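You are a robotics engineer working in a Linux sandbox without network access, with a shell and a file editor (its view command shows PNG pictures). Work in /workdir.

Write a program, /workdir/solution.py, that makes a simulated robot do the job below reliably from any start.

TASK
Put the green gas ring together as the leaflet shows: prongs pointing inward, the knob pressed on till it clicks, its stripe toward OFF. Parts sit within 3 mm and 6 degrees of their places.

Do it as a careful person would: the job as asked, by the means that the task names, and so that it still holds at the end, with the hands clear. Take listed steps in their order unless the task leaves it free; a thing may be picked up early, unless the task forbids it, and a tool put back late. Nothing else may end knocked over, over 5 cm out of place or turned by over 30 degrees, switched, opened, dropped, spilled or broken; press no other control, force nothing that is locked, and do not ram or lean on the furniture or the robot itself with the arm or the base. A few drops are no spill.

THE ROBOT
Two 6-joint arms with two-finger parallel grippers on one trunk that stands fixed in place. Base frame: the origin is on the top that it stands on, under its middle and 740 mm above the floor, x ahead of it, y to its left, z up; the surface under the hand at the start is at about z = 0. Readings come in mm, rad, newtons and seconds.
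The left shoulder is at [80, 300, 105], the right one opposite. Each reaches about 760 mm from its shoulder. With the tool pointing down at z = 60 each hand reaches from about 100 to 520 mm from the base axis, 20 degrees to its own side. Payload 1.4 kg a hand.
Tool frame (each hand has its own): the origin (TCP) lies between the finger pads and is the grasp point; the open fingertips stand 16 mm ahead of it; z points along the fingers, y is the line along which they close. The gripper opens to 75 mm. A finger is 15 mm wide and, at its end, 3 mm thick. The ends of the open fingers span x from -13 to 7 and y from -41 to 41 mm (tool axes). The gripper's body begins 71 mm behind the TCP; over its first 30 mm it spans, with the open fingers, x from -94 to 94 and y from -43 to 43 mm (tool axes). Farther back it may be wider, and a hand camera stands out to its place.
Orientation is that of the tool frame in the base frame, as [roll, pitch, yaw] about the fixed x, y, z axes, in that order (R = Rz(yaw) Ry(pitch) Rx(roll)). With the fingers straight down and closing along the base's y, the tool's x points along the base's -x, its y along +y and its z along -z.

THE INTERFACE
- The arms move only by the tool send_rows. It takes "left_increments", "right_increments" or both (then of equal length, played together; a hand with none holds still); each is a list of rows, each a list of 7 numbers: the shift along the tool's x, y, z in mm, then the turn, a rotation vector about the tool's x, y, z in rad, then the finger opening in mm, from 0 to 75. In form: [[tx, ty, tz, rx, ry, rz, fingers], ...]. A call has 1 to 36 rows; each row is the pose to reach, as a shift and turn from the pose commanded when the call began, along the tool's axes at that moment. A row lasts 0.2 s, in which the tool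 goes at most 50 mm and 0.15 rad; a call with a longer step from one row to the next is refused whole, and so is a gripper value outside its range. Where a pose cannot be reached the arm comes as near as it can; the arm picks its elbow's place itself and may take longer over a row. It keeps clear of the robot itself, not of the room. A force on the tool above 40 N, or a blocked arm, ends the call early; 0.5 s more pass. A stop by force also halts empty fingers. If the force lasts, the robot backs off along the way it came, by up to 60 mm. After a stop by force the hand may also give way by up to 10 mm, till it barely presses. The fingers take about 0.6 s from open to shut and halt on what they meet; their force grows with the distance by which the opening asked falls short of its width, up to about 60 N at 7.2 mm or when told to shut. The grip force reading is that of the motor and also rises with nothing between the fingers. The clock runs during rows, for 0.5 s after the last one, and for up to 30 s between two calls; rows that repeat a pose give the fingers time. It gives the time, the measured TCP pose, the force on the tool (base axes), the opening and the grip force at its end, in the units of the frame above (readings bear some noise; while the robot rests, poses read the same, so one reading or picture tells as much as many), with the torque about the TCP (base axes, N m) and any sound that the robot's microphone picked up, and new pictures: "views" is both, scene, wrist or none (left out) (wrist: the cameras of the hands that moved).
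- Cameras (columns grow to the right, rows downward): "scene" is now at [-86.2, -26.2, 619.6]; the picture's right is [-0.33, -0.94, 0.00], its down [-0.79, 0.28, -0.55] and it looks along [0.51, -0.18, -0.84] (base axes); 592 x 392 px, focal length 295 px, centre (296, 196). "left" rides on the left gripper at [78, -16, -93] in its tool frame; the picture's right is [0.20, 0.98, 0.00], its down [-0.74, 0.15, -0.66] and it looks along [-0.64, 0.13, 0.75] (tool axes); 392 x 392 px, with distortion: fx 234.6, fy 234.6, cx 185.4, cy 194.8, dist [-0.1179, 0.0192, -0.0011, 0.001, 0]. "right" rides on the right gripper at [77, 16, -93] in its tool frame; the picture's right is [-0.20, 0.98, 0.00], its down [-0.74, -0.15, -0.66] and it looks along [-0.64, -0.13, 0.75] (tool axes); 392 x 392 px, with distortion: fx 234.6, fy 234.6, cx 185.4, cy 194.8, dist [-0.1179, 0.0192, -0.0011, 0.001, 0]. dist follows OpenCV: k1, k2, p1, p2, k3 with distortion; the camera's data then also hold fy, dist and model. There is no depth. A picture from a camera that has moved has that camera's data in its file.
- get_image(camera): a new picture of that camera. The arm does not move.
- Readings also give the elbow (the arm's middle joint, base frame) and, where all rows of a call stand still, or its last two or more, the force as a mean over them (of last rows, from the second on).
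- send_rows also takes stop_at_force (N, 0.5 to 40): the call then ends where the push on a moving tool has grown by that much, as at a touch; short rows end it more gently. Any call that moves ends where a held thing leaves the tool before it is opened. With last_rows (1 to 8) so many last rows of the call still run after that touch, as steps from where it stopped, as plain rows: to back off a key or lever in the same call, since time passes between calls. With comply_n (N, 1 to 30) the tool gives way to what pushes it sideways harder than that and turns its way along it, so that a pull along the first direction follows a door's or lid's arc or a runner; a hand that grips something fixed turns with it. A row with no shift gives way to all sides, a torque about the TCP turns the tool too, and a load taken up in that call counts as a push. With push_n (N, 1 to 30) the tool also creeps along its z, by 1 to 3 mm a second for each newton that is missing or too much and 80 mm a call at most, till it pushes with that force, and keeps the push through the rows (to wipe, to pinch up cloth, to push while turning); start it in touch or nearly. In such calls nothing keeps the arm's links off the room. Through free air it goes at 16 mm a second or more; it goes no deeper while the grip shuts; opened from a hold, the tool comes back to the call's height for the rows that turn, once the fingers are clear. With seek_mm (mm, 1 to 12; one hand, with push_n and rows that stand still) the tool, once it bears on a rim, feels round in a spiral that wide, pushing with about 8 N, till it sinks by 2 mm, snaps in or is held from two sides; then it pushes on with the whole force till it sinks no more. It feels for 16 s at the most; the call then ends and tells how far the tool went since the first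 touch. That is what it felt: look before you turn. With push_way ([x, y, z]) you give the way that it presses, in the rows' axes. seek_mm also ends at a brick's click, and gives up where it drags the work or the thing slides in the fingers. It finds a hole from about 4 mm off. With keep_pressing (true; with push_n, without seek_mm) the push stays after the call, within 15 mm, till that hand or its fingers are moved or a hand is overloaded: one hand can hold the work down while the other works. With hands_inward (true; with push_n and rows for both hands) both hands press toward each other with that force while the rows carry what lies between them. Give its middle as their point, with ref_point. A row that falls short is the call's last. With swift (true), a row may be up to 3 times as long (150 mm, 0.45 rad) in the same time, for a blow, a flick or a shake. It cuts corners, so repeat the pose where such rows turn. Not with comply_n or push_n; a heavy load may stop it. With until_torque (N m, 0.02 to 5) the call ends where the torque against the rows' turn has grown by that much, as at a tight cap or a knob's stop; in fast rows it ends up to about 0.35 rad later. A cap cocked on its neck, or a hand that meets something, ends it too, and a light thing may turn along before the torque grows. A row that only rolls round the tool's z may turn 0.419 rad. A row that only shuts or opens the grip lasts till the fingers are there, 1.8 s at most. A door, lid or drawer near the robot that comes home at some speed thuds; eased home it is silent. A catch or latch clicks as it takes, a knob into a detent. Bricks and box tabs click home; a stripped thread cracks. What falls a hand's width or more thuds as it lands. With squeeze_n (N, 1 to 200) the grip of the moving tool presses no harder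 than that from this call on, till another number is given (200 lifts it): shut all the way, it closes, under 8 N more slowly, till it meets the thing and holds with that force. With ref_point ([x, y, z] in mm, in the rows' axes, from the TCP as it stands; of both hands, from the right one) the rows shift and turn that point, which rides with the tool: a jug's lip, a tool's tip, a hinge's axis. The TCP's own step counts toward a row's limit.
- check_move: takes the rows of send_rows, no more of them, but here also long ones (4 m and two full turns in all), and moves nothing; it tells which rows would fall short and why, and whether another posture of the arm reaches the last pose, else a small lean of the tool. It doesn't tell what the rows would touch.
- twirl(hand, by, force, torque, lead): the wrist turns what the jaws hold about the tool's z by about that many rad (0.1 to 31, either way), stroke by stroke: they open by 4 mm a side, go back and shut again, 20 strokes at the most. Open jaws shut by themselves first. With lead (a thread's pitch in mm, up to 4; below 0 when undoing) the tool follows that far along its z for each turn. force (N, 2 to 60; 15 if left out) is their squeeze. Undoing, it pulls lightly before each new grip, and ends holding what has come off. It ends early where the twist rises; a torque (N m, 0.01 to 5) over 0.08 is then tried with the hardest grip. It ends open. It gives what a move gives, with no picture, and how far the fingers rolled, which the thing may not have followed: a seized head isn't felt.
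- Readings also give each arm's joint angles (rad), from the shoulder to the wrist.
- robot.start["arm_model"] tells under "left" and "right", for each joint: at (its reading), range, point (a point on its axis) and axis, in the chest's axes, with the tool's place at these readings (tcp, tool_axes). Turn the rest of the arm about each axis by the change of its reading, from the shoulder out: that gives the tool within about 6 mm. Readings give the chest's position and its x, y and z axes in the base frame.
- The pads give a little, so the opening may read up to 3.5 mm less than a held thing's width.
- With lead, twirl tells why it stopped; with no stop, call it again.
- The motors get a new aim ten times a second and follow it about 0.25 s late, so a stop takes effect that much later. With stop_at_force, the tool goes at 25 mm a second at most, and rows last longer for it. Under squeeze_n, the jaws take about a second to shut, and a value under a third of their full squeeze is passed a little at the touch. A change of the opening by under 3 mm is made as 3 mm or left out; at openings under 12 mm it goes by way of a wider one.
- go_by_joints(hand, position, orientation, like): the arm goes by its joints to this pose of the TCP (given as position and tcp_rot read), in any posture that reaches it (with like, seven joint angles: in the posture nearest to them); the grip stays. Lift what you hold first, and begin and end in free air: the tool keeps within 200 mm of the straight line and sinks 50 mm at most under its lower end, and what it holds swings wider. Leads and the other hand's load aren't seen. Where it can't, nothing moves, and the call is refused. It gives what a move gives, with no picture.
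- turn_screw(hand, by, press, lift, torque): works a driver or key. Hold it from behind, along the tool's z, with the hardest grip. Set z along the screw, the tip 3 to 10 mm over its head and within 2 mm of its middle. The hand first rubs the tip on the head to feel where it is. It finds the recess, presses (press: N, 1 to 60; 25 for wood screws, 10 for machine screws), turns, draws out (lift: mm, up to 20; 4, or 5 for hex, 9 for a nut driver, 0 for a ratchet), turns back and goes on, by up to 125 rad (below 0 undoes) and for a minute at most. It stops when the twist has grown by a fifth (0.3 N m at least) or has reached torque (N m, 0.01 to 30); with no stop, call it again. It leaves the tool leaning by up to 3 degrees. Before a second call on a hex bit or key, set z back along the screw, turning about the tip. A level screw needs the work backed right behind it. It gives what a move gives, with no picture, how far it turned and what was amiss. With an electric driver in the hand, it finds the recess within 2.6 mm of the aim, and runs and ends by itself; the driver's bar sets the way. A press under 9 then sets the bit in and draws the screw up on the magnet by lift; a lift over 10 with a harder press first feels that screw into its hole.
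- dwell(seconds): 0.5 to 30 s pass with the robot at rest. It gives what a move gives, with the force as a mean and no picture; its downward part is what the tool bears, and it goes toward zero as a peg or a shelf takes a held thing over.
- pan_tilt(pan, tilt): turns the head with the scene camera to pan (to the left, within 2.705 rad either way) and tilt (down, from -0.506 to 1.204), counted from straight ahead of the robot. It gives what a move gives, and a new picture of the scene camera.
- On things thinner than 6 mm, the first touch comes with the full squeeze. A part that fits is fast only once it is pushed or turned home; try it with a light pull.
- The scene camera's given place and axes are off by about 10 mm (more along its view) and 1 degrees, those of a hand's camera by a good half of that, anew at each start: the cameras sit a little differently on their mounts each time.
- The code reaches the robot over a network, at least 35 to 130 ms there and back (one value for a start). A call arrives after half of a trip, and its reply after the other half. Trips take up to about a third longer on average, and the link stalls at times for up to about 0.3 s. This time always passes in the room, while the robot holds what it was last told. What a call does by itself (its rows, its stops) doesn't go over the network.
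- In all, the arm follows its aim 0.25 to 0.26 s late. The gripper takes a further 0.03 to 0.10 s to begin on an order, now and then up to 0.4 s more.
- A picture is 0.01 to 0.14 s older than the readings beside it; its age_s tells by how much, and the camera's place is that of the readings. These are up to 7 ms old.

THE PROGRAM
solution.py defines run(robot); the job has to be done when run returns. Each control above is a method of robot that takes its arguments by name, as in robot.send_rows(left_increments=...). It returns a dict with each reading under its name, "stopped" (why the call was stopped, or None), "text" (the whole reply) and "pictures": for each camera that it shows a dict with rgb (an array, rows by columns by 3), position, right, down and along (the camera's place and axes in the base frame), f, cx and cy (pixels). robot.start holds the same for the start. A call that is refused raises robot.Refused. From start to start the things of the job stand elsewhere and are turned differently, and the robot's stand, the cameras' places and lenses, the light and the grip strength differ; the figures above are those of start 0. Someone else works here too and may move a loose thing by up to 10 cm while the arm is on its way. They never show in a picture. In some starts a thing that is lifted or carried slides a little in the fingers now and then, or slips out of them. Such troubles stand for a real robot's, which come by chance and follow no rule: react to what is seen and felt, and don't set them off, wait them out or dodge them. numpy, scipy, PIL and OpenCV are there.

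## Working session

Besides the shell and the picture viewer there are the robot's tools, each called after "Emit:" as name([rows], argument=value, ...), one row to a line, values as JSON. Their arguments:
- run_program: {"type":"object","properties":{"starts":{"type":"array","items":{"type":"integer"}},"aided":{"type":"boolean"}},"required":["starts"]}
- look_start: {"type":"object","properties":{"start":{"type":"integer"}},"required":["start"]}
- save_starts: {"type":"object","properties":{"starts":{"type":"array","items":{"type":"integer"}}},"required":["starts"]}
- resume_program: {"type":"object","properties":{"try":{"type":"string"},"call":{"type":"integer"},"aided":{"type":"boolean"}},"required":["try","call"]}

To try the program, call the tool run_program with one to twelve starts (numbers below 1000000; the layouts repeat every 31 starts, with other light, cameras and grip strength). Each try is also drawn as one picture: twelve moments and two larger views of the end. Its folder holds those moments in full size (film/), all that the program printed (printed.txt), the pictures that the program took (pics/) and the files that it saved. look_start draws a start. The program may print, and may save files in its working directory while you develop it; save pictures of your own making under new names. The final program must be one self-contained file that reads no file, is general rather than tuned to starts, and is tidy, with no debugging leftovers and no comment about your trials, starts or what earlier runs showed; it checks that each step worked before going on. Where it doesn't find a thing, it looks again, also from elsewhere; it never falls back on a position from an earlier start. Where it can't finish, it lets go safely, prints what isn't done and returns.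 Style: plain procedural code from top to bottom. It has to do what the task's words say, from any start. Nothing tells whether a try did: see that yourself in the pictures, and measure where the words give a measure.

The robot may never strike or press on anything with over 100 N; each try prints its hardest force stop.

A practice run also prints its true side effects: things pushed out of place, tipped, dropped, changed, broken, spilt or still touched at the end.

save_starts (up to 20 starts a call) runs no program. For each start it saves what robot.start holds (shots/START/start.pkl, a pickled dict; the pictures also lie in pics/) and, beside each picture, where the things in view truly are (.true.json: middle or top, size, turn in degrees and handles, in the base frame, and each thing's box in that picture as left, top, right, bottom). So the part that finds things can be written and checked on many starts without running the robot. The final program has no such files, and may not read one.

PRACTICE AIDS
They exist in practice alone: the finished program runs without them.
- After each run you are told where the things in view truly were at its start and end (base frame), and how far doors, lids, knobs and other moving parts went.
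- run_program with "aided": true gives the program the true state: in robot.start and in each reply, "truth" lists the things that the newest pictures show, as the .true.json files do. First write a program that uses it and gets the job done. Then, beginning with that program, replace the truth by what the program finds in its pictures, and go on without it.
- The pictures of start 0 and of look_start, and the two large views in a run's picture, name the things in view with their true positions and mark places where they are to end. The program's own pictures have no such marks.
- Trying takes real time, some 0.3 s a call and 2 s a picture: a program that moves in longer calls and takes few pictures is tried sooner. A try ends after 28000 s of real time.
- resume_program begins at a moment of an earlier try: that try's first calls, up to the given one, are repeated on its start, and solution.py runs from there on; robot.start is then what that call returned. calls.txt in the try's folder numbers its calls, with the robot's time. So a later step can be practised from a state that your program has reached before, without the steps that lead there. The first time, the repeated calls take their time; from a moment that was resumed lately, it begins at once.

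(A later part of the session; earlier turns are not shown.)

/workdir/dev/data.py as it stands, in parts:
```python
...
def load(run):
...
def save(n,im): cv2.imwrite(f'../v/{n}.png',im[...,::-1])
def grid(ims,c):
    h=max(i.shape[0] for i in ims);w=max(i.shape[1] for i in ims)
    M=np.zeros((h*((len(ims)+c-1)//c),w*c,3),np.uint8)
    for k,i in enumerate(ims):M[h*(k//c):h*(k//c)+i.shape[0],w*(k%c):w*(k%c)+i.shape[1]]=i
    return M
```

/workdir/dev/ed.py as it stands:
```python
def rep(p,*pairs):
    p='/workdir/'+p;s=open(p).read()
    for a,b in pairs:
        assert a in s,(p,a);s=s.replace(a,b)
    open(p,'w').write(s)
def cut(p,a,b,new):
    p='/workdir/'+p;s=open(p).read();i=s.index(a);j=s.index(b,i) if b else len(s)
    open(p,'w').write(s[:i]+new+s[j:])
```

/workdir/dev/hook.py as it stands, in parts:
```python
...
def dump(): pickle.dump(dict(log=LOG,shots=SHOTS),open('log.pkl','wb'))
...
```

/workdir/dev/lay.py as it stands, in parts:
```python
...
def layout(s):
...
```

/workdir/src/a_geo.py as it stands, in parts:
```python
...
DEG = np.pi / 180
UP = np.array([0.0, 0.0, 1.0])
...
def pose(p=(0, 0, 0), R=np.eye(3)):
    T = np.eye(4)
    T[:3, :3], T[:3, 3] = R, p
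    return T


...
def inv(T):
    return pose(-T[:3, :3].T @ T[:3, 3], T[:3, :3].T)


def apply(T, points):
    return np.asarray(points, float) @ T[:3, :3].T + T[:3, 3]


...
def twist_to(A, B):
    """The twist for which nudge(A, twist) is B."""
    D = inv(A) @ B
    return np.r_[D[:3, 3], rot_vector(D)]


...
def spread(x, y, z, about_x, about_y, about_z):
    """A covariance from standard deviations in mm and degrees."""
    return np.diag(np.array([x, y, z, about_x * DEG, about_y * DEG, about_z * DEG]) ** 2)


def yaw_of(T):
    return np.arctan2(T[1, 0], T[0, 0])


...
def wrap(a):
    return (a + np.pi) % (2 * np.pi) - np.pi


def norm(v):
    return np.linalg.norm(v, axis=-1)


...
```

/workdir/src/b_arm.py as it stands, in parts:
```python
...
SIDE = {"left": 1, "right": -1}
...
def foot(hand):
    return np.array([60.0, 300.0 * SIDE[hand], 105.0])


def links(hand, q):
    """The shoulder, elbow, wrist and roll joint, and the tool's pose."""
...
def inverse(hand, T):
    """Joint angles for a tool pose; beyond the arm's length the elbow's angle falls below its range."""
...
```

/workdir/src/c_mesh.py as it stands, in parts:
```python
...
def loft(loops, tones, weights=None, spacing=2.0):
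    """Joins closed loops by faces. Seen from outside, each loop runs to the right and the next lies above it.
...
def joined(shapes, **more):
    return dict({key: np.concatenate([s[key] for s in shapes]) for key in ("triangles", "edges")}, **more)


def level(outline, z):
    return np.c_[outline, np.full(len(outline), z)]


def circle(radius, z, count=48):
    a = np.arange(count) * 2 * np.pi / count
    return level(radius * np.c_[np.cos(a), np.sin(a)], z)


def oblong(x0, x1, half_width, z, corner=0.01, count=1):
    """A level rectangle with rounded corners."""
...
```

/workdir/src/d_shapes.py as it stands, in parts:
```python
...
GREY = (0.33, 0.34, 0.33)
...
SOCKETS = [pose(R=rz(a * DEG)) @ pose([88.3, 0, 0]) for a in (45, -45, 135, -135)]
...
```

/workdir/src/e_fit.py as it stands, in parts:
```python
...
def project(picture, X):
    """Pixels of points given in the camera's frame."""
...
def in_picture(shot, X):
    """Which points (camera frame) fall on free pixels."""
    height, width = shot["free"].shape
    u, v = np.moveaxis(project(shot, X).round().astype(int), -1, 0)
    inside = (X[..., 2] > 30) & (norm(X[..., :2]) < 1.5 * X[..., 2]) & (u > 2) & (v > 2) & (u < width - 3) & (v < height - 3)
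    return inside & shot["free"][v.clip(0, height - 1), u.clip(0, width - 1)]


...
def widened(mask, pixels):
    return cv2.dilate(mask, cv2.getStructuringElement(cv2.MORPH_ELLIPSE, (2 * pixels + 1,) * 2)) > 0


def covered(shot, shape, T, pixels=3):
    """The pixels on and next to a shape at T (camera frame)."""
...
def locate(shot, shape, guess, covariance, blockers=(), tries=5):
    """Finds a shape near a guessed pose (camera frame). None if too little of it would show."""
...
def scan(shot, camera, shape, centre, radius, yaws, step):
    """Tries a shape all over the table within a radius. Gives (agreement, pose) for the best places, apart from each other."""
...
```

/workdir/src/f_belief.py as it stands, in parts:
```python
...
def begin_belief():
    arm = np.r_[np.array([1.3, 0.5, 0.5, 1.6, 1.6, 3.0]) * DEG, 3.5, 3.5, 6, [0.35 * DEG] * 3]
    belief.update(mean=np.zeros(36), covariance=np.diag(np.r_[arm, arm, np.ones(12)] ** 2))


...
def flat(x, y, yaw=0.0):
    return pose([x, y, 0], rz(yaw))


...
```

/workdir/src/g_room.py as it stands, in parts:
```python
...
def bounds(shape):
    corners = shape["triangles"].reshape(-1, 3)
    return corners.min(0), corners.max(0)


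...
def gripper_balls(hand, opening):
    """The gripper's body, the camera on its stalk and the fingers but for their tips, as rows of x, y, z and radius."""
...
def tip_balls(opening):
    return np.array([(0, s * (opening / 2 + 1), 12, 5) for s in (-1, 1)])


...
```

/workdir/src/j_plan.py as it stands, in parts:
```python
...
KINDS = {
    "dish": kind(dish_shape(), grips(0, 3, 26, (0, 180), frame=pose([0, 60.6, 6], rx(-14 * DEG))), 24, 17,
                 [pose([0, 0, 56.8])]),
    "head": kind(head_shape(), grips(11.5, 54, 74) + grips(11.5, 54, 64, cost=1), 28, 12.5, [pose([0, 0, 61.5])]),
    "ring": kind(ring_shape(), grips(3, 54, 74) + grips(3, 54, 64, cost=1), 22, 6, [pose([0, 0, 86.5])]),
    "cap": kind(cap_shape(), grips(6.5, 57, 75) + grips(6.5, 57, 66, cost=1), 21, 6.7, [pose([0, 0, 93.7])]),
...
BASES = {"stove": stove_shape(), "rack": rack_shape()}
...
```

```bash
cd /workdir/dev; export OMP_NUM_THREADS=1 OPENBLAS_NUM_THREADS=1; cat > de2.py <<'E'
from lay import *
def cam(p):return pose(p['position'],np.array([p['right'],p['down'],p['along']]).T)
def robot_balls(Q,without=None):
    balls=[(-30,0,0,48),*[(-30,0,z,20) for z in range(30,520,15)]]
    for hand in SIDE:
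        (shoulder,elbow,wrist,roller),T=links(hand,Q[hand])
        base=foot(hand)*[1,1,0]
        balls+=[(*(base+[x,y,0]),18) for x in(-20,0,20) for y in range(-84,85,14)]
        balls+=[(*p,36) for p in np.linspace(base+20*UP,shoulder,5)]+[(*p,36) for p in np.linspace(shoulder,elbow,12)]
        if hand!=without:
            balls+=[(*p,45) for p in [*np.linspace(elbow,wrist,10),roller]]
            balls+=[(*apply(T,b[:3]),max(b[3],20)) for b in [*gripper_balls(hand,75),*tip_balls(75)]]
    return np.array(balls)
def beside_robot(shot,balls):
    mask=np.zeros(shot['rgb'].shape[:2],np.uint8);X=apply(inv(shot['camera']),balls[:,:3])
    for x,r in zip(X,balls[:,3]):
        if x[2]>max(r,0.45*norm(x)):
            cv2.circle(mask,tuple(project(shot,x).round().astype(int)),int(r*shot['f']/x[2]),1,-1)
    return mask==0
def data(run):
    D=pickle.load(open(f'/workdir/runs/{run}/data.pkl','rb'))
    for s in D['scene']:s['camera']=cam(s);s['free']=beside_robot(s,robot_balls(s['q']))
    for s in D['wrist']:s['free']=s['free']&beside_robot(s,robot_balls(s['q'],s['hand']))
    return D
if __name__=='__main__':
    ims=[]
    for r in sys.argv[1:]:
        for s in data(r)['scene']:
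            im=s['rgb'].copy();e=cv2.Canny(s['free'].astype(np.uint8)*255,50,100)>0;im[e]=(255,0,0);ims.append(im)
    save('a',grid(ims[::-1],3))
E
python3 de2.py 020_start0 020_start16 020_start17
```

```text
(no output)
```

View /workdir/v/a.png

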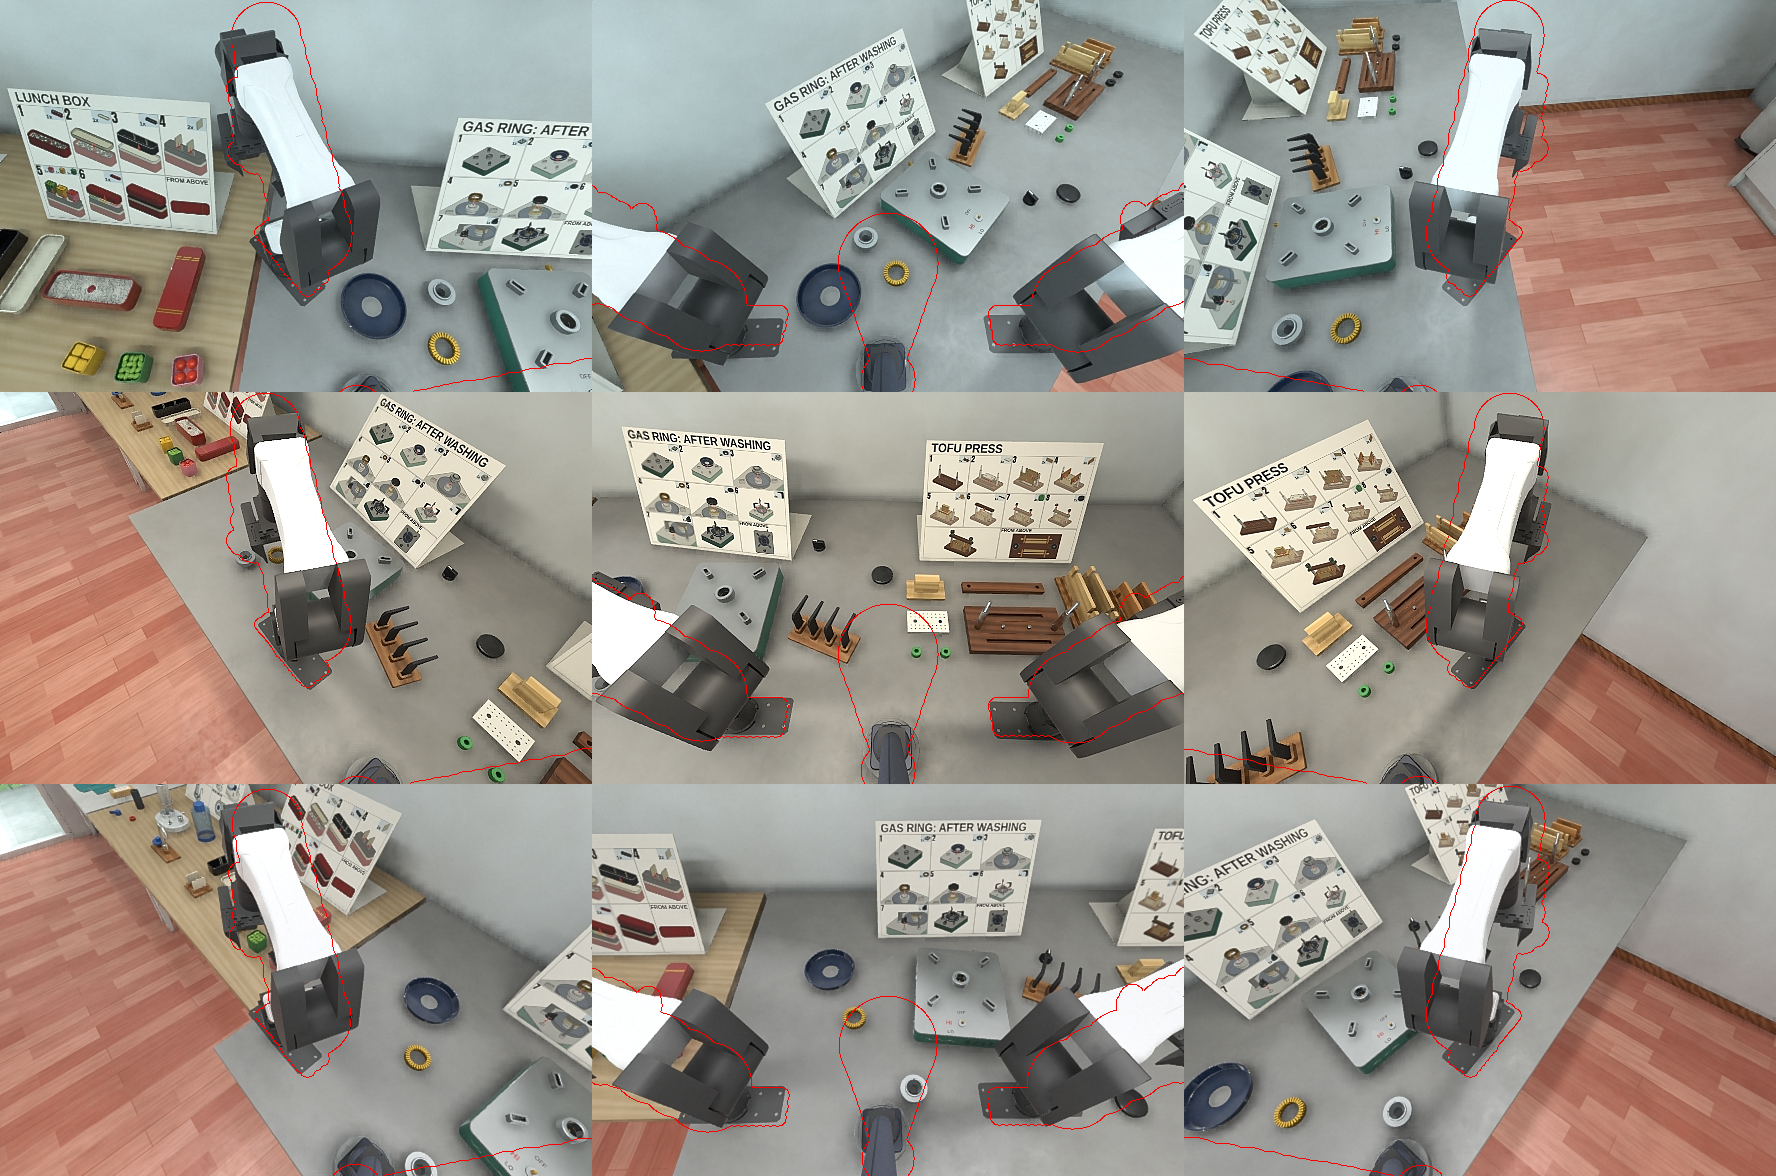

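```bash
cd /workdir/dev; export OMP_NUM_THREADS=1 OPENBLAS_NUM_THREADS=1; python3 - <<'E'
from ed import *
rep('dev/de2.py',("balls=[(-30,0,0,48),*[(-30,0,z,20) for z in range(30,520,15)]]","balls=[(-30,0,0,45)]"),
("+[(*p,36) for p in np.linspace(shoulder,elbow,12)]","+[(*p,r) for p,r in zip(np.linspace(shoulder,elbow,12),np.linspace(34,54,12))]"),
("balls+=[(*p,45) for p in [*np.linspace(elbow,wrist,10),roller]]","balls+=[(*p,38) for p in [*np.linspace(elbow,wrist,10),roller]]"))
E
cat > de3.py <<'E'
from de2 import *
def colours(shot,shape,T):
    body=covered(shot,shape,T,0).astype(np.uint8);size=np.sqrt(body.sum())
    inside=(cv2.erode(body,np.ones((3,3),np.uint8))>0)&shot['free'];around=widened(body,int(3+size/6))&~widened(body,int(2+size/20))&shot['free']
    if inside.sum()<8 or around.sum()<8:return None
    rgb=shot['rgb'].astype(float)+4;a=np.median(rgb[around],0);i=np.median(rgb[inside],0)
    near=np.log(rgb[around]/a);plain=((np.abs(near.mean(1))<.25)&(np.ptp(near,axis=1)<.12)).mean()
    l=np.log(i/a);la=np.log(a)
    return np.array([l.mean(),l[2]-l[0],plain,la[0]-la[2],la.mean()])
def views():
    for r in sorted(glob.glob('/workdir/runs/020_*')):
        D=data(r.split('/')[-1])
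        for k,s in enumerate(D['scene']):yield (r[-7:],'s',k),s,D['L']
        for k,s in enumerate(D['wrist']):yield (r[-7:],'w',k),s,D['L']
    for n in range(31):
        S=pickle.load(open(f'/workdir/shots/{n}/start.pkl','rb'));s=dict(S['pictures']['scene']);s['camera']=cam(s)
        s['q']={h:inverse(h,pose(S[h+'_position'],Rotation.from_euler('xyz',S[h+'_tcp_rot']).as_matrix())) for h in SIDE}
        s['free']=beside_robot(s,robot_balls(s['q']));yield (n,'s',0),s,layout(n)
if __name__=='__main__':
  R=[];begin_belief()
  for key,s,L in list(views())[int(sys.argv[1])::2]:
    C=s['camera'];c=L['stove'][:3,3] if key[1]=='s' else s['point'];r=520 if key[1]=='s' else 250
    for n in ('dish','head','ring','cap','knob'):
        if n not in L:continue
        shape=KINDS[n]['shape']
        for sc,T in scan(s,C,shape,c,r,[0] if n!='knob' else np.arange(0,360,30)*DEG,3):
            f=locate(s,shape,inv(C)@T,spread(3,3,4,1,1,15 if n=='knob' else .1),tries=2)
            if f is None:continue
            col=colours(s,shape,f['pose'])
            if col is not None:R.append(dict(key=key,n=n,sc=sc,share=f['share'],amount=f['amount'],col=col,d=norm((T-L[n])[:3,3]),T=T,fit=f['pose'],near=min(L,key=lambda m:norm((T-L[m])[:3,3])),dn=min(norm((T-U)[:3,3]) for U in L.values())))
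  pickle.dump(R,open(f'/tmp/de3_{sys.argv[1]}.pkl','wb'))
E
time (python3 de3.py 0 & python3 de3.py 1; wait)
cat > de4.py <<'E'
import pickle,numpy as np
np.set_printoptions(precision=2,suppress=True,linewidth=200)
R=pickle.load(open('/tmp/de3_0.pkl','rb'))+pickle.load(open('/tmp/de3_1.pkl','rb'))
for n in ('dish','head','ring','cap','knob'):
  for v in 'sw':
    X=[r for r in R if r['n']==n and r['key'][1]==v]
    F=lambda rs:np.array([[r['sc'],r['share'],*r['col']] for r in rs])
    t=F([r for r in X if r['d']<35]);f=F([r for r in X if r['d']>=35])
    print(n,v,len(t),'true 5%',np.percentile(t,5,0),'50%',np.median(t,0),'95%',np.percentile(t,95,0),'false95',np.percentile(f,95,0)[:2])
E
python3 de4.py
```

```text
dish s 40 true 5% [ 0.35  0.64 -0.84  0.23  0.85 -0.07  4.67] 50% [ 0.54  0.75 -0.72  0.35  0.99  0.03  4.9 ] 95% [ 0.63  0.84 -0.37  0.41  1.    0.1   5.02] false95 [0.29 0.42]
dish w 13 true 5% [ 0.17  0.41 -0.9   0.19  0.78 -0.06  4.66] 50% [ 0.43  0.58 -0.79  0.37  0.97  0.02  4.87] 95% [ 0.67  0.77 -0.36  0.43  1.    0.12  5.11] false95 [0.17 0.23]
head s 36 true 5% [ 0.4   0.6  -0.25  0.03  0.76 -0.07  4.82] 50% [0.58 0.75 0.19 0.05 0.92 0.01 4.99] 95% [0.74 0.8  0.41 0.06 1.   0.08 5.09] false95 [0.48 0.6 ]
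head w 14 true 5% [ 0.19  0.14 -0.24  0.01  0.67 -0.04  4.64] 50% [0.57 0.75 0.13 0.03 0.81 0.01 4.88] 95% [0.78 0.91 0.42 0.06 0.97 0.07 5.  ] false95 [0.41 0.46]
ring s 43 true 5% [ 0.27  0.43 -0.97 -1.14  0.74 -0.08  4.83] 50% [ 0.62  0.7  -0.44 -0.98  0.91  0.01  4.99] 95% [ 0.74  0.84 -0.05 -0.67  1.    0.1   5.13] false95 [0.27 0.37]
ring w 10 true 5% [ 0.06  0.29 -0.52 -1.13  0.86 -0.04  4.68] 50% [ 0.72  0.69 -0.28 -1.03  0.91  0.03  4.97] 95% [ 0.81  0.9   0.03 -0.39  0.98  0.07  5.09] false95 [0.19 0.21]
cap s 38 true 5% [ 0.51  0.7  -1.   -0.    0.96 -0.08  4.74] 50% [ 0.6   0.78 -0.9   0.02  1.    0.03  4.96] 95% [ 0.65  0.85 -0.58  0.05  1.    0.12  5.14] false95 [0.57 0.72]
cap w 14 true 5% [ 0.28  0.39 -0.94  0.    0.9  -0.01  4.72] 50% [ 0.62  0.74 -0.73  0.02  1.    0.05  4.98] 95% [ 0.68  0.82 -0.41  0.03  1.    0.08  5.15] false95 [0.4  0.38]
knob s 35 true 5% [ 0.4   0.5  -1.62 -0.01  0.85 -0.09  4.67] 50% [ 0.47  0.68 -1.27  0.03  1.    0.04  4.96] 95% [ 0.54  0.79 -0.82  0.08  1.    0.12  5.09] false95 [0.48 0.62]
knob w 13 true 5% [ 0.31  0.35 -1.5   0.    0.91 -0.03  4.76] 50% [ 0.44  0.64 -0.93  0.02  1.    0.03  4.94] 95% [ 0.49  0.78 -0.45  0.05  1.    0.09  5.06] false95 [0.42 0.43]
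real	3m22.774s
user	6m18.564s
sys	0m15.034s
```

```bash
cd /workdir/dev; cat > de4.py <<'E'
import pickle,numpy as np
np.set_printoptions(precision=2,suppress=True,linewidth=200)
R=pickle.load(open('/tmp/de3_0.pkl','rb'))+pickle.load(open('/tmp/de3_1.pkl','rb'))
G=dict(dish=(-1.5,-.15,.12,.8),ring=(-1.4,.4,-2,-.3),head=(-.5,.7,-.05,.15),cap=(-1.7,-.25,-.1,.13),knob=(-2.3,-.3,-.1,.15))
def rate(r):
    g=G[r['n']];c=r['col']
    return (r['share']-.6*(1-c[2]))*(g[0]<c[0]<g[1] and g[2]<c[1]<g[3] and -.16<c[3]<.2)
for n in G:
  for v in 'sw':
    X=[r for r in R if r['n']==n and r['key'][1]==v]
    t=sorted(rate(r) for r in X if r['d']<35)
    print(n,v,'true low',np.array(t[:7]),' false:',' '.join('%.2f(%s%s)'%(rate(r),r['key'][0],':'+r['near'][:2] if r['dn']<130 else '') for r in sorted([r for r in X if r['d']>=35],key=rate)[::-1][:6]))
import cv2
from de3 import *
V={k:s for k,s,L in views()};ims=[]
def crop(r):
    s=V[r['key']];u,v=project(s,apply(r['fit'],[0,0,8]));h=int(1.3*max(bounds(KINDS[r['n']]['shape'])[1][0],28)*s['f']/r['fit'][2,3])+4
    im=cv2.resize(cv2.getRectSubPix(s['rgb'],(2*h,2*h),(u,v)),(130,130),interpolation=cv2.INTER_CUBIC);cv2.putText(im,'%s%s %.2f'%(r['n'][:2],r['key'][1],rate(r)),(2,14),0,.5,(255,255,0));return im
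ims=[crop(r) for r in sorted([r for r in R if r['d']>=35],key=rate)[::-1][:24]]+[crop(r) for r in sorted([r for r in R if r['d']<35],key=rate)[:36]]
save('a',grid(ims,12))
E
python3 de4.py
```

```text
dish s true low [0.57 0.62 0.63 0.64 0.64 0.64 0.64]  false: 0.78(15:di) 0.00(29) 0.00(29) 0.00(29) 0.00(27:le) 0.00(27)
dish w true low [0.36 0.4  0.4  0.42 0.44 0.48 0.48]  false: 0.18(_start1:st) -0.00(_start7:he) -0.00(_start7) 0.00(_start7:he) 0.00(_start7) 0.00(_start7:he)
ring s true low [-0.    0.    0.37  0.43  0.46  0.47  0.49]  false: 0.36(21) 0.28(22) 0.26(start26) 0.26(start26) 0.23(26) 0.22(start17)
ring w true low [0.   0.57 0.58 0.61 0.63 0.63 0.65]  false: 0.27(_start7:ri) 0.14(start17) 0.10(start17:ra) -0.00(_start7:di) -0.00(_start7:ri) -0.00(_start7:di)
head s true low [0.51 0.51 0.53 0.53 0.53 0.54 0.55]  false: 0.56(28:st) 0.56(12:st) 0.49(30:st) 0.49(_start7) 0.47(2:st) 0.46(20:st)
head w true low [-0.02  0.01  0.1   0.43  0.53  0.59  0.63]  false: 0.49(_start7:ca) 0.48(_start1:st) 0.43(_start0:st) 0.40(_start7:st) 0.38(start17:ca) 0.29(start17:st)
cap s true low [0.66 0.66 0.69 0.7  0.73 0.73 0.74]  false: 0.74(start17:ca) 0.68(start17:ca) 0.50(19) 0.45(start26) 0.44(11:he) 0.43(15)
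cap w true low [0.36 0.41 0.52 0.57 0.64 0.65 0.66]  false: 0.73(_start0:st) 0.56(start16:st) 0.28(start17:he) 0.28(start17:kn) 0.21(start17:he) 0.19(_start7:kn)
knob s true low [0.45 0.46 0.49 0.5  0.5  0.55 0.56]  false: 0.59(start17:kn) 0.58(17:kn) 0.46(4:he) 0.46(3) 0.44(28) 0.43(13)
knob w true low [0.3  0.39 0.41 0.48 0.6  0.61 0.62]  false: 0.52(_start0:he) 0.50(start17:he) 0.45(start26:he) 0.42(start26:st) 0.42(start17:st) 0.40(start16:ri)
```

View /workdir/v/a.png

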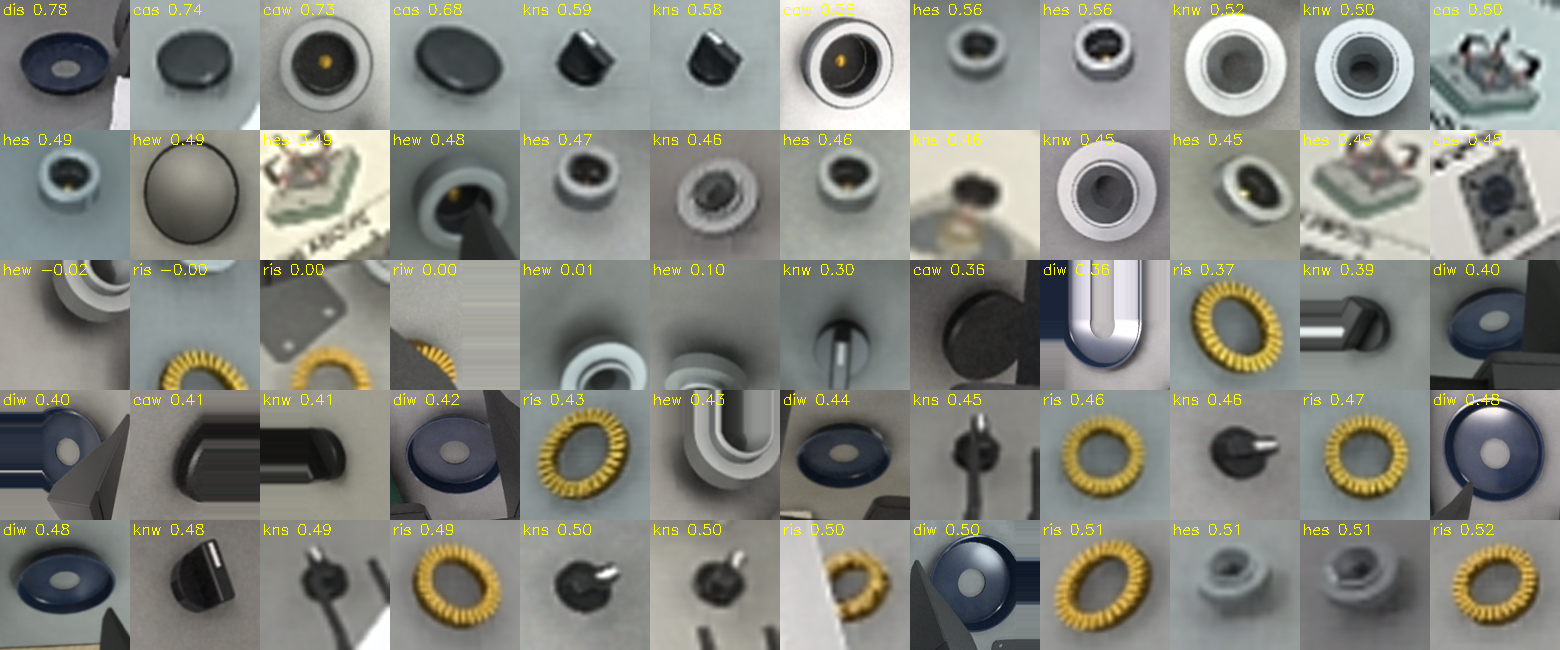

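```bash
cd /workdir/dev; export OMP_NUM_THREADS=1 OPENBLAS_NUM_THREADS=1; cat > de5.py <<'E'
from de3 import *
def skirt(z0=8,z1=55):
    return joined([loft([oblong(-143.1,103,103,z,14.8,5) for z in (z0,z1)]+[level(np.zeros((24,2)),z1)],[1,0],[1,1,0],4)],mix=(-1.5,1,0.5))
SK=skirt()
if __name__=='__main__':
  ims=[]
  for key,s,L in [v for v in views() if v[0][1]=='s'][int(sys.argv[1])::2]:
    C=s['camera'];t0=time.time();o=''
    if not in_picture(dict(s,free=s['free']|True),apply(inv(C),L['stove'][:3,3])):continue
    for sc,T in scan(s,C,SK,np.array([300,100,0]),600,np.arange(-60,61,8)*DEG,10)[:3]:
        f=locate(s,BASES['stove'],inv(C)@T,spread(12,12,6,1,1,5),tries=3)
        if f is None:continue
        U=C@f['pose'];o+='  %.2f %.2f n%3d d%3.0f>%3.0f %+3.0f|'%(sc,f['share'],f['amount'],norm((T-L['stove'])[:2,3]),norm((U-L['stove'])[:2,3]),wrap(yaw_of(U)-yaw_of(L['stove']))/DEG)
    print(key[0],key[2],o,'%.1fs'%(time.time()-t0))
E
python3 de5.py 0 > /tmp/a0 & python3 de5.py 1 > /tmp/a1; wait; cat /tmp/a0 /tmp/a1 | cut -c1-80
```

```text
_start0 0   0.15 0.18 n149 d492>494  +7|  0.12 0.70 n146 d 40> 15  +1|  0.10 0.3
_start0 2   0.19 0.18 n161 d770>769  +7|  0.14 0.25 n 99 d840>834  +9|  0.13 0.7
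_start1 1   0.19 0.28 n120 d940>945  -4|  0.18 0.31 n135 d691>700  -2|  0.17 0.2
start16 2   0.13 0.16 n154 d237>221 -15|  0.12 0.21 n172 d488>489  -1|  0.11 0.3
start17 1   0.22 0.28 n159 d 41> 69 -92|  0.13 0.28 n122 d229>220 -70|  0.12 0.3
start26 0   0.23 0.35 n115 d 50> 78 -95|  0.14 0.20 n145 d516>535 -90|  0.11 0.1
start26 2   0.21 0.22 n141 d659>655  +2|  0.21 0.31 n 90 d 49> 72 -89|  0.20 0.2
_start7 1   0.15 0.77 n128 d 70> 14  +0|  0.14 0.25 n 82 d625>612 +11|  0.13 0.2
0 0   0.19 0.75 n155 d 40> 20  +1|  0.15 0.20 n114 d262>264 +68|  0.13 0.25 n 82
2 0   0.23 0.20 n 92 d535>533  +7|  0.17 0.71 n146 d 18> 13  +1|  0.14 0.23 n125
4 0   0.20 0.81 n121 d  2> 10  -1|  0.17 0.28 n 68 d614>611  -5|  0.16 0.15 n126
6 0   0.19 0.76 n138 d  5>  6  +0|  0.13 0.31 n 48 d688>694  -1|  0.10 0.21 n133
8 0   0.26 0.25 n 88 d527>531  +3|  0.16 0.76 n126 d 19>  8  -0|  0.15 0.16 n132
10 0   0.21 0.74 n137 d 11>  9  -0|  0.13 0.19 n121 d284>295 -57|  0.13 0.45 n 6
12 0   0.20 0.80 n137 d  6>  5  -0|  0.17 0.17 n136 d458>471  +2|  0.17 0.24 n 8
14 0   0.24 0.21 n 97 d599>598  +1|  0.17 0.28 n 82 d684>682  +1|  0.16 0.29 n12
16 0   0.14 0.68 n 64 d 17> 12  -1|  0.12 0.23 n121 d489>488  -2|  0.12 0.16 n16
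18 0   0.15 0.23 n140 d317>280 -10|  0.15 0.22 n125 d528>519  -4|  0.14 0.29 n 3
20 0   0.16 0.76 n166 d 36> 23  +1|  0.15 0.24 n168 d165>150  -1|  0.13 0.20 n19
22 0   0.18 0.25 n 81 d645>643  -1|  0.15 0.26 n 62 d692>703  +2|  0.14 0.78 n14
24 0   0.15 0.19 n 68 d525>521  +3|  0.13 0.19 n122 d267>247 +16|  0.11 0.16 n12
26 0   0.24 0.31 n116 d 49> 68 -91|  0.13 0.21 n101 d516>519 -90|  0.12 0.28 n11
28 0   0.23 0.21 n 85 d501>498  -3|  0.16 0.77 n126 d 40> 19  -1|  0.14 0.17 n11
30 0   0.22 0.27 n 89 d514>512  +1|  0.21 0.25 n 98 d627>635  +1|  0.15 0.16 n13
_start0 1   0.18 0.72 n155 d 40> 22  +1|  0.15 0.26 n 97 d834>834  -1|  0.13 0.2
_start1 2   0.19 0.28 n 69 d691>677  -0|  0.16 0.24 n131 d247>233 +10|  0.13 0.2
start16 1   0.17 0.32 n138 d661>658  -2|  0.17 0.30 n134 d674>669  -3|  0.13 0.2
start17 0   0.25 0.16 n188 d527>528 -93|  0.21 0.27 n155 d 38> 65 -100|  0.12 0.
start17 2   0.20 0.24 n171 d791>788 -92|  0.20 0.25 n146 d825>822 -86|  0.19 0.2
start26 1   0.22 0.31 n116 d 49> 77 -94|  0.12 0.26 n 74 d681>695  +1|  0.12 0.3
_start7 0   0.17 0.77 n127 d 36> 16  +0|  0.17 0.20 n101 d477>477 +12|  0.11 0.2
_start7 2   0.20 0.21 n102 d511>506 +12|  0.17 0.80 n122 d 27> 12  +0|  0.17 0.1
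1 0   0.16 0.26 n 62 d691>702  -6|  0.14 0.17 n112 d310>307 +13|  0.13 0.21 n159
3 0   0.19 0.76 n121 d  1>  4  +1|  0.17 0.24 n 61 d519>523  +6|  0.14 0.25 n 81
5 0   0.20 0.19 n139 d560>558  +4|  0.13 0.15 n147 d324>319  -3|  0.13 0.21 n 77
7 0   0.19 0.15 n147 d399>388 +23|  0.17 0.76 n129 d 43> 15  +0|  0.16 0.17 n145
9 0   0.17 0.25 n111 d665>662  +4|  0.16 0.23 n 84 d663>657  +4|  0.16 0.76 n 47
11 0   0.19 0.22 n103 d597>596  -6|  0.17 0.27 n 58 d720>724  -6|  0.14 0.30 n 7
13 0   0.24 0.19 n 97 d535>533  -6|  0.20 0.78 n129 d 13>  3  -0|  0.13 0.25 n11
15 0   0.13 0.19 n146 d529>526  +8|  0.12 0.18 n153 d231>220 +62|  0.11 0.18 n16
17 0   0.23 0.26 n158 d 41> 66 -89|  0.13 0.33 n148 d 96> 79 -83|  0.11 0.10 n18
19 0   0.11 0.23 n 96 d504>508  +0|  0.11 0.25 n120 d240>249 -22|  0.10 0.25 n 8
21 0   0.23 0.29 n 62 d503>494  +0|  0.17 0.78 n119 d 21> 21  +1|  0.15 0.25 n 9
23 0   0.17 0.78 n130 d 16>  9  -1|  0.17 0.28 n 71 d528>530  -7|  0.12 0.28 n12
25 0   0.19 0.33 n 45 d557>562  -5|  0.14 0.31 n 63 d683>678  -6|  0.11 0.20 n12
27 0   0.20 0.25 n 69 d556>563  +2|  0.16 0.82 n133 d 21> 17  -0|  0.14 0.28 n12
29 0   0.24 0.13 n144 d507>503 -23|  0.22 0.80 n123 d  8>  8  -1|  0.13 0.20 n14
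```

```bash
cd /workdir/dev; export OMP_NUM_THREADS=1 OPENBLAS_NUM_THREADS=1; cat > de5.py <<'E'
from de3 import *
ST=BASES['stove'];E=ST['edges']
DARK=dict(ST,edges=E[(E[:,12]<0)|(E[:,13]<0)],mix=GREY)
if __name__=='__main__':
  for key,s,L in [v for v in views() if v[0][1]=='s'][int(sys.argv[1])::2]:
    C=s['camera'];t0=time.time();o=''
    vis=in_picture(s,apply(inv(C)@L['stove'],[[0,0,70]]+[U[:3,3]+70*UP for U in SOCKETS])).sum()
    if vis<3:continue
    for sh,step in ((ST,6),(DARK,6)):
      o+=' ||'
      for sc,T in scan(s,C,sh,np.array([300,100,0]),600,np.arange(-60,61,5)*DEG,step)[:2]:
        o+=' %.2f d%3.0f %+3.0f'%(sc,norm((T-L['stove'])[:2,3]),wrap(yaw_of(T)-yaw_of(L['stove']))/DEG)
    print(str(key[0])[-2:],key[2],vis,o,'%.0fs'%(time.time()-t0))
E
python3 de5.py 0 > /tmp/a0 & python3 de5.py 1 > /tmp/a1; wait; cat /tmp/a0 /tmp/a1
```

```text
t0 0 5  || 0.32 d  9  +1 0.26 d349  +6 || 0.29 d  9  +1 0.26 d349  +6 10s
t1 1 4  || 0.26 d  5  -1 0.26 d620 -46 || 0.27 d292 -26 0.27 d620 -46 13s
16 2 4  || 0.27 d215  +9 0.26 d323  +9 || 0.26 d383 +59 0.25 d214 +14 7s
17 1 5  || 0.34 d 29  +2 0.28 d245 -88 || 0.37 d 34  +2 0.27 d452 -83 9s
26 0 5  || 0.33 d  8  +0 0.25 d332 -15 || 0.31 d  8  +0 0.27 d377 -60 6s
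26 2 5  || 0.48 d  9  +0 0.28 d378 -15 || 0.54 d  9  +0 0.28 d528 +10 8s
t7 1 5  || 0.31 d 16  +2 0.29 d315  +7 || 0.31 d 16  +2 0.29 d315  +7 9s
0 0 5  || 0.41 d 19  +1 0.27 d349  +1 || 0.39 d 19  +1 0.29 d337  +6 11s
2 0 5  || 0.38 d 18  +2 0.26 d443  +7 || 0.34 d 21  +2 0.25 d357 +12 10s
4 0 5  || 0.43 d  9  +0 0.31 d316  +0 || 0.45 d  9  +0 0.28 d271 +30 10s
6 0 5  || 0.32 d  9  +0 0.30 d343  +0 || 0.32 d  9  +0 0.28 d337  +0 11s
8 0 5  || 0.36 d  9  -1 0.26 d326 +14 || 0.29 d  9  -1 0.28 d556 -41 18s
10 0 5  || 0.28 d 15  +2 0.25 d392  +7 || 0.29 d391  +7 0.26 d 18  +2 15s
12 0 5  || 0.39 d  5  +2 0.30 d340  -3 || 0.35 d  5  +2 0.30 d339  -3 12s
20 0 5  || 0.42 d 19  +0 0.25 d422 -30 || 0.40 d 21  +0 0.29 d169 +40 14s
22 0 5  || 0.34 d  4  +1 0.28 d331  +6 || 0.29 d  6  +1 0.28 d331  +6 17s
24 0 5  || 0.24 d  7  +2 0.22 d429 -28 || 0.27 d  7  +2 0.20 d429 +62 16s
26 0 5  || 0.40 d 11  +0 0.30 d324 -15 || 0.36 d 11  +0 0.31 d320 -15 17s
28 0 5  || 0.34 d 19  -3 0.27 d443 +57 || 0.30 d 19  -3 0.28 d156 -23 15s
30 0 5  || 0.35 d  9  +0 0.23 d258 +45 || 0.33 d  9  +0 0.27 d544 +45 15s
t0 1 5  || 0.34 d 25  +1 0.27 d403 +11 || 0.34 d 25  +1 0.28 d337  +6 13s
t1 2 3  || 0.25 d620 -46 0.25 d302 +19 || 0.27 d235 +19 0.26 d284 -26 7s
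16 1 5  || 0.34 d 17  -1 0.26 d220 +14 || 0.35 d 17  -1 0.27 d329  +9 8s
17 0 5  || 0.33 d 25  +2 0.21 d149 -93 || 0.33 d 29 -88 0.25 d240 -43 5s
17 2 3  || 0.27 d237 -88 0.26 d436 -83 || 0.27 d250 -83 0.27 d420 -18 7s
26 1 5  || 0.35 d 11  +0 0.27 d320 -15 || 0.30 d320 -15 0.28 d  5  +0 11s
t7 0 5  || 0.30 d 22  +2 0.28 d314  +7 || 0.29 d 22  +2 0.28 d314  +7 8s
t7 2 5  || 0.38 d  9  +2 0.27 d333  +7 || 0.40 d  9  +2 0.29 d407 +17 8s
3 0 5  || 0.44 d  4  +1 0.29 d328 +11 || 0.35 d  4  +1 0.27 d322 +11 9s
7 0 5  || 0.30 d315  +7 0.28 d 22  +2 || 0.28 d315  +7 0.25 d 22  +2 12s
13 0 5  || 0.38 d  3  -1 0.29 d328  -1 || 0.40 d  3  -1 0.30 d328  -1 10s
17 0 5  || 0.30 d 34  +2 0.29 d287 -13 || 0.30 d 34 -88 0.27 d348 -73 11s
21 0 5  || 0.42 d 17  +0 0.30 d343  +0 || 0.42 d 17  +0 0.29 d343  +5 12s
23 0 5  || 0.37 d  9  -1 0.30 d332  -1 || 0.33 d 15  -1 0.30 d332  -1 12s
27 0 5  || 0.42 d 17  -2 0.28 d290  +3 || 0.41 d 17  -2 0.29 d171 +38 13s
29 0 5  || 0.29 d327 -18 0.29 d 10  -3 || 0.28 d327 -18 0.27 d 10  -3 11s
```

```bash
cd /workdir/dev; export OMP_NUM_THREADS=1 OPENBLAS_NUM_THREADS=1; cat > q3.py <<'E'
from v0 import *
import collections
A=collections.defaultdict(list);B=collections.defaultdict(list);rng=np.random.default_rng(0)
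for r in ('017_start19','018_start0','018_start13'):
    for x in pickle.load(open(f'/workdir/runs/{r}/log.pkl','rb'))['shots']:
        for f in x['fits']:
            lo,hi=bounds(f['shape']);k='stove' if lo[0]<-140 else 'rack' if hi[1]>75 else None
            if k and f['fit']:
                key=(k,x['held']['name'].split()[0] if x['held'] else '-');A[key].append(f['fit']['merit'])
                if rng.random()<.5:
                    s=dict(x['shot']);s['free']=np.unpackbits(f['free'])[:392*392].reshape(392,392)>0
                    a=rng.choice([0,np.pi/2,rng.uniform(0,6.3)]);d=rng.uniform(12,60)*rng.choice([-1,1])
                    g=locate(s,f['shape'],f['guess']@flat(d*np.cos(a),d*np.sin(a)),f['cov'])
                    if g and norm(twist_to(g['pose'],f['fit']['pose'])[:3])>5:B[key].append(g['merit'])
for k in sorted(A):print(k,len(A[k]),np.percentile(A[k],[0,10,50]),'moved',np.percentile(B[k] or [0],[50,90,100]))
E
python3 q3.py
```

```text
('rack', '-') 37 [0.54 0.64 0.67] moved [0.3  0.39 0.64]
('rack', 'prong') 12 [0.54 0.67 0.69] moved [0.29 0.44 0.47]
('stove', '-') 23 [0.37 0.41 0.57] moved [0.1  0.15 0.22]
('stove', 'cap') 12 [0.48 0.49 0.51] moved [0.07 0.12 0.14]
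('stove', 'dish') 12 [0.54 0.57 0.63] moved [0.14 0.17 0.17]
('stove', 'head') 13 [0.34 0.39 0.54] moved [0.08 0.11 0.11]
('stove', 'knob') 13 [0.52 0.55 0.56] moved [0.12 0.16 0.16]
('stove', 'prong') 89 [0.36 0.45 0.5 ] moved [0.1  0.13 0.17]
('stove', 'ring') 12 [0.41 0.45 0.5 ] moved [0.08 0.16 0.18]
```

```bash
cd /workdir/runs; grep -h -e STOP 01[3-8]_*/trace.txt | cut -c1-260 | sort -k3 -u | head -12; grep -h SOUND 01[78]_*/trace.txt | cut -c1-420 | tail -2; grep -h -A2 'grip dish' 01[78]_*/trace.txt | grep true | head -4
```

```text
219 #21 STOP None right hand out of reach, approached as far as the arm can: row 2 (row 2: the arm would meet the robot's body; short by 6.0 mm and 0.0 rad) | right joints allow a turn about the tool's z of: [1.92, 0.0]
896 #103 STOP stopped in row 3 (left hand): it sank and bears again, or is held from two sides; the commanded pose is now the measured one left joints allow a turn about the tool's z of: [1.571, -2.793] | the left tool went since the first touch: [0.7, -0.5, -
781 #89 STOP stopped in row 3 (left hand): it sank and bears again, or is held from two sides; the commanded pose is now the measured one left joints allow a turn about the tool's z of: [2.094, -2.269] | the left tool went since the first touch: [1.0, 0.1, -12
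761 #100 STOP stopped in row 3 (left hand): it sank and bears again, or is held from two sides; the commanded pose is now the measured one left joints allow a turn about the tool's z of: [3.84, -0.349] | the left tool went since the first touch: [-0.5, -2.3, -
966 #124 STOP stopped in row 3 (left hand): it sank and bears again, or is held from two sides; the commanded pose is now the measured one left joints allow a turn about the tool's z of: [3.84, -0.349] | the left tool went since the first touch: [-5.7, 11.4, -
882 #116 STOP stopped in row 3 (left hand): it sank and bears again, or is held from two sides; the commanded pose is now the measured one left joints allow a turn about the tool's z of: [3.84, -0.349] | the left tool went since the first touch: [0.0, -1.4, -1
584 #75 STOP stopped in row 3 (left hand): it sank and bears again, or is held from two sides; the commanded pose is now the measured one left joints allow a turn about the tool's z of: [4.014, -0.175] | the left tool went since the first touch: [1.0, -2.2, -1
893 #97 STOP stopped in row 3 (right hand): it sank and bears again, or is held from two sides; the commanded pose is now the measured one right joints allow a turn about the tool's z of: [1.222, -3.142] | the right tool went since the first touch: [-0.3, -0.1
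26 #1 STOP stopped in row 4 (left hand): the arm was blocked; the commanded pose is now the measured one left joints allow a turn about the tool's z of: [2.094, -2.094] | the left forearm leant on something, up to 12 N | stops so far: 1 | stopped in row 4 (lef
891 #103 SOUND send_rows left joints allow a turn about the tool's z of: [1.571, -2.793] | the left tool went since the first touch: [0.7, -0.5, -7.8] | heard: snap | stopped in row 3 (left hand): it sank and bears again, or is held from two sides; the commanded pose is now the measured one stopped | text | the left tool went since the first touch | heard | stopped in row 3 (left hand)
883 #97 SOUND send_rows right joints allow a turn about the tool's z of: [1.222, -3.142] | the right tool went since the first touch: [-0.3, -0.1, -1.1] | heard: snap | stopped in row 3 (right hand): it sank and bears again, or is held from two sides; the commanded pose is now the measured one stopped | text | the right tool went since the first touch | heard | stopped in row 3 (right hand)
100 #14    true [  3.2 -71.1  29.7] [ 9.3 -6.9  1.2] 3 3.20
85 #12    true [  3.3 -57.7  27.2] [-2.2 -0.3  0.3] 3 3.00
138 #15    true [ 2.4 55.4 25.1] [ 1.2 -4.6  1.5] 2 3.10
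94 #14    true [  2.8 -71.   25.8] [ 8.9 -5.7  4.8] 4 5.10
```

```bash
cd /workdir/runs; grep -h -e SETBACK 01[3-8]_*/trace.txt | cut -c1-220 | sort -k3 -u | head -12; grep -h -B7 -A3 'SETBACK.*stopped' 017_start13/trace.txt 018_start13/trace.txt| cut -c1-300 | head -30; grep -h ' after knob' 01*/trace.txt;  grep -h 'END gas ring knob' 01*/trace.txt
```

```text
50 #7 SETBACK lost sight of the dish
273 #33 SETBACK lost sight of the ring
185 #24 SETBACK lost sight of the stove
437 #53 SETBACK no way to carry the prong 3
94 #13 SETBACK the dish is not between the fingers
669 #73 SETBACK the prong 2 does not go into its place
709 #92 SETBACK the prong 3 does not go into its place
896 #104 after knob [ 1.17  0.34 -1.57  0.85 -0.35  0.96]
894 #98 after knob [ 1.34 -0.65 -0.21 -0.62 -1.43 -0.04]
949 #109 after knob [ 0.89  0.12  2.25  0.83 -0.8   1.09]
904 #104 END gas ring knob [-112.    0.   73.] -1 0
904 #98 END gas ring knob [-111.7    1.2   73. ] 2 0
962 #109 END gas ring knob [-111.6   -0.2   74. ] 2 0
```

```bash
cd /workdir/runs; grep -l 'dish is not between' */trace.txt; grep -h -B9 -A3 'dish is not between' 018_start13/trace.txt 017_start13/trace.txt | cut -c1-250 | head -30
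```

```text
018_start13/trace.txt
66 #9    fit 4160 0.71 0.71 313 [-0.22  0.06  0.55 -0.07  0.13 -0.04]
80 #10    fit 3712 0.78 0.76 431 [-8.8   6.53  1.72  0.08  0.19  0.06]
80 #10 LEG dish left 6.67 8 3 goal
85 #10      settle [ 0.06 -0.17  0.32] [ 0.03 -0.04 -0.01  0.01  0.02  0.  ] 0.75
85 #11    fit 3712 0.68 0.67 438 [-1.8   1.21  1.34  0.03  0.38  0.02]
89 #11      settle [-0.24  0.54  0.32] [-0.03 -0.07 -0.01  0.02  0.   -0.07] 0.75
89 #12    fit 3712 0.68 0.67 436 [-0.48  0.37  1.15  0.1   0.34 -0.04]
93 #13    fit 3712 0.61 0.61 371 [-1.14  0.07  0.24  0.11  0.45 -0.03]
93 #13 grip dish [ 0.79  1.05 -0.17 -0.32  0.12  0.09]
94 #13 SETBACK the dish is not between the fingers
94 #14    true [  2.8 -71.   25.8] [ 8.9 -5.7  4.8] 4 5.10
102 #14 TRUE stove [337.0, 111.0, 37.0] -84.00 0
102 #14 TRUE dish [385.0, 334.0, 10.0] -102.00 0
```

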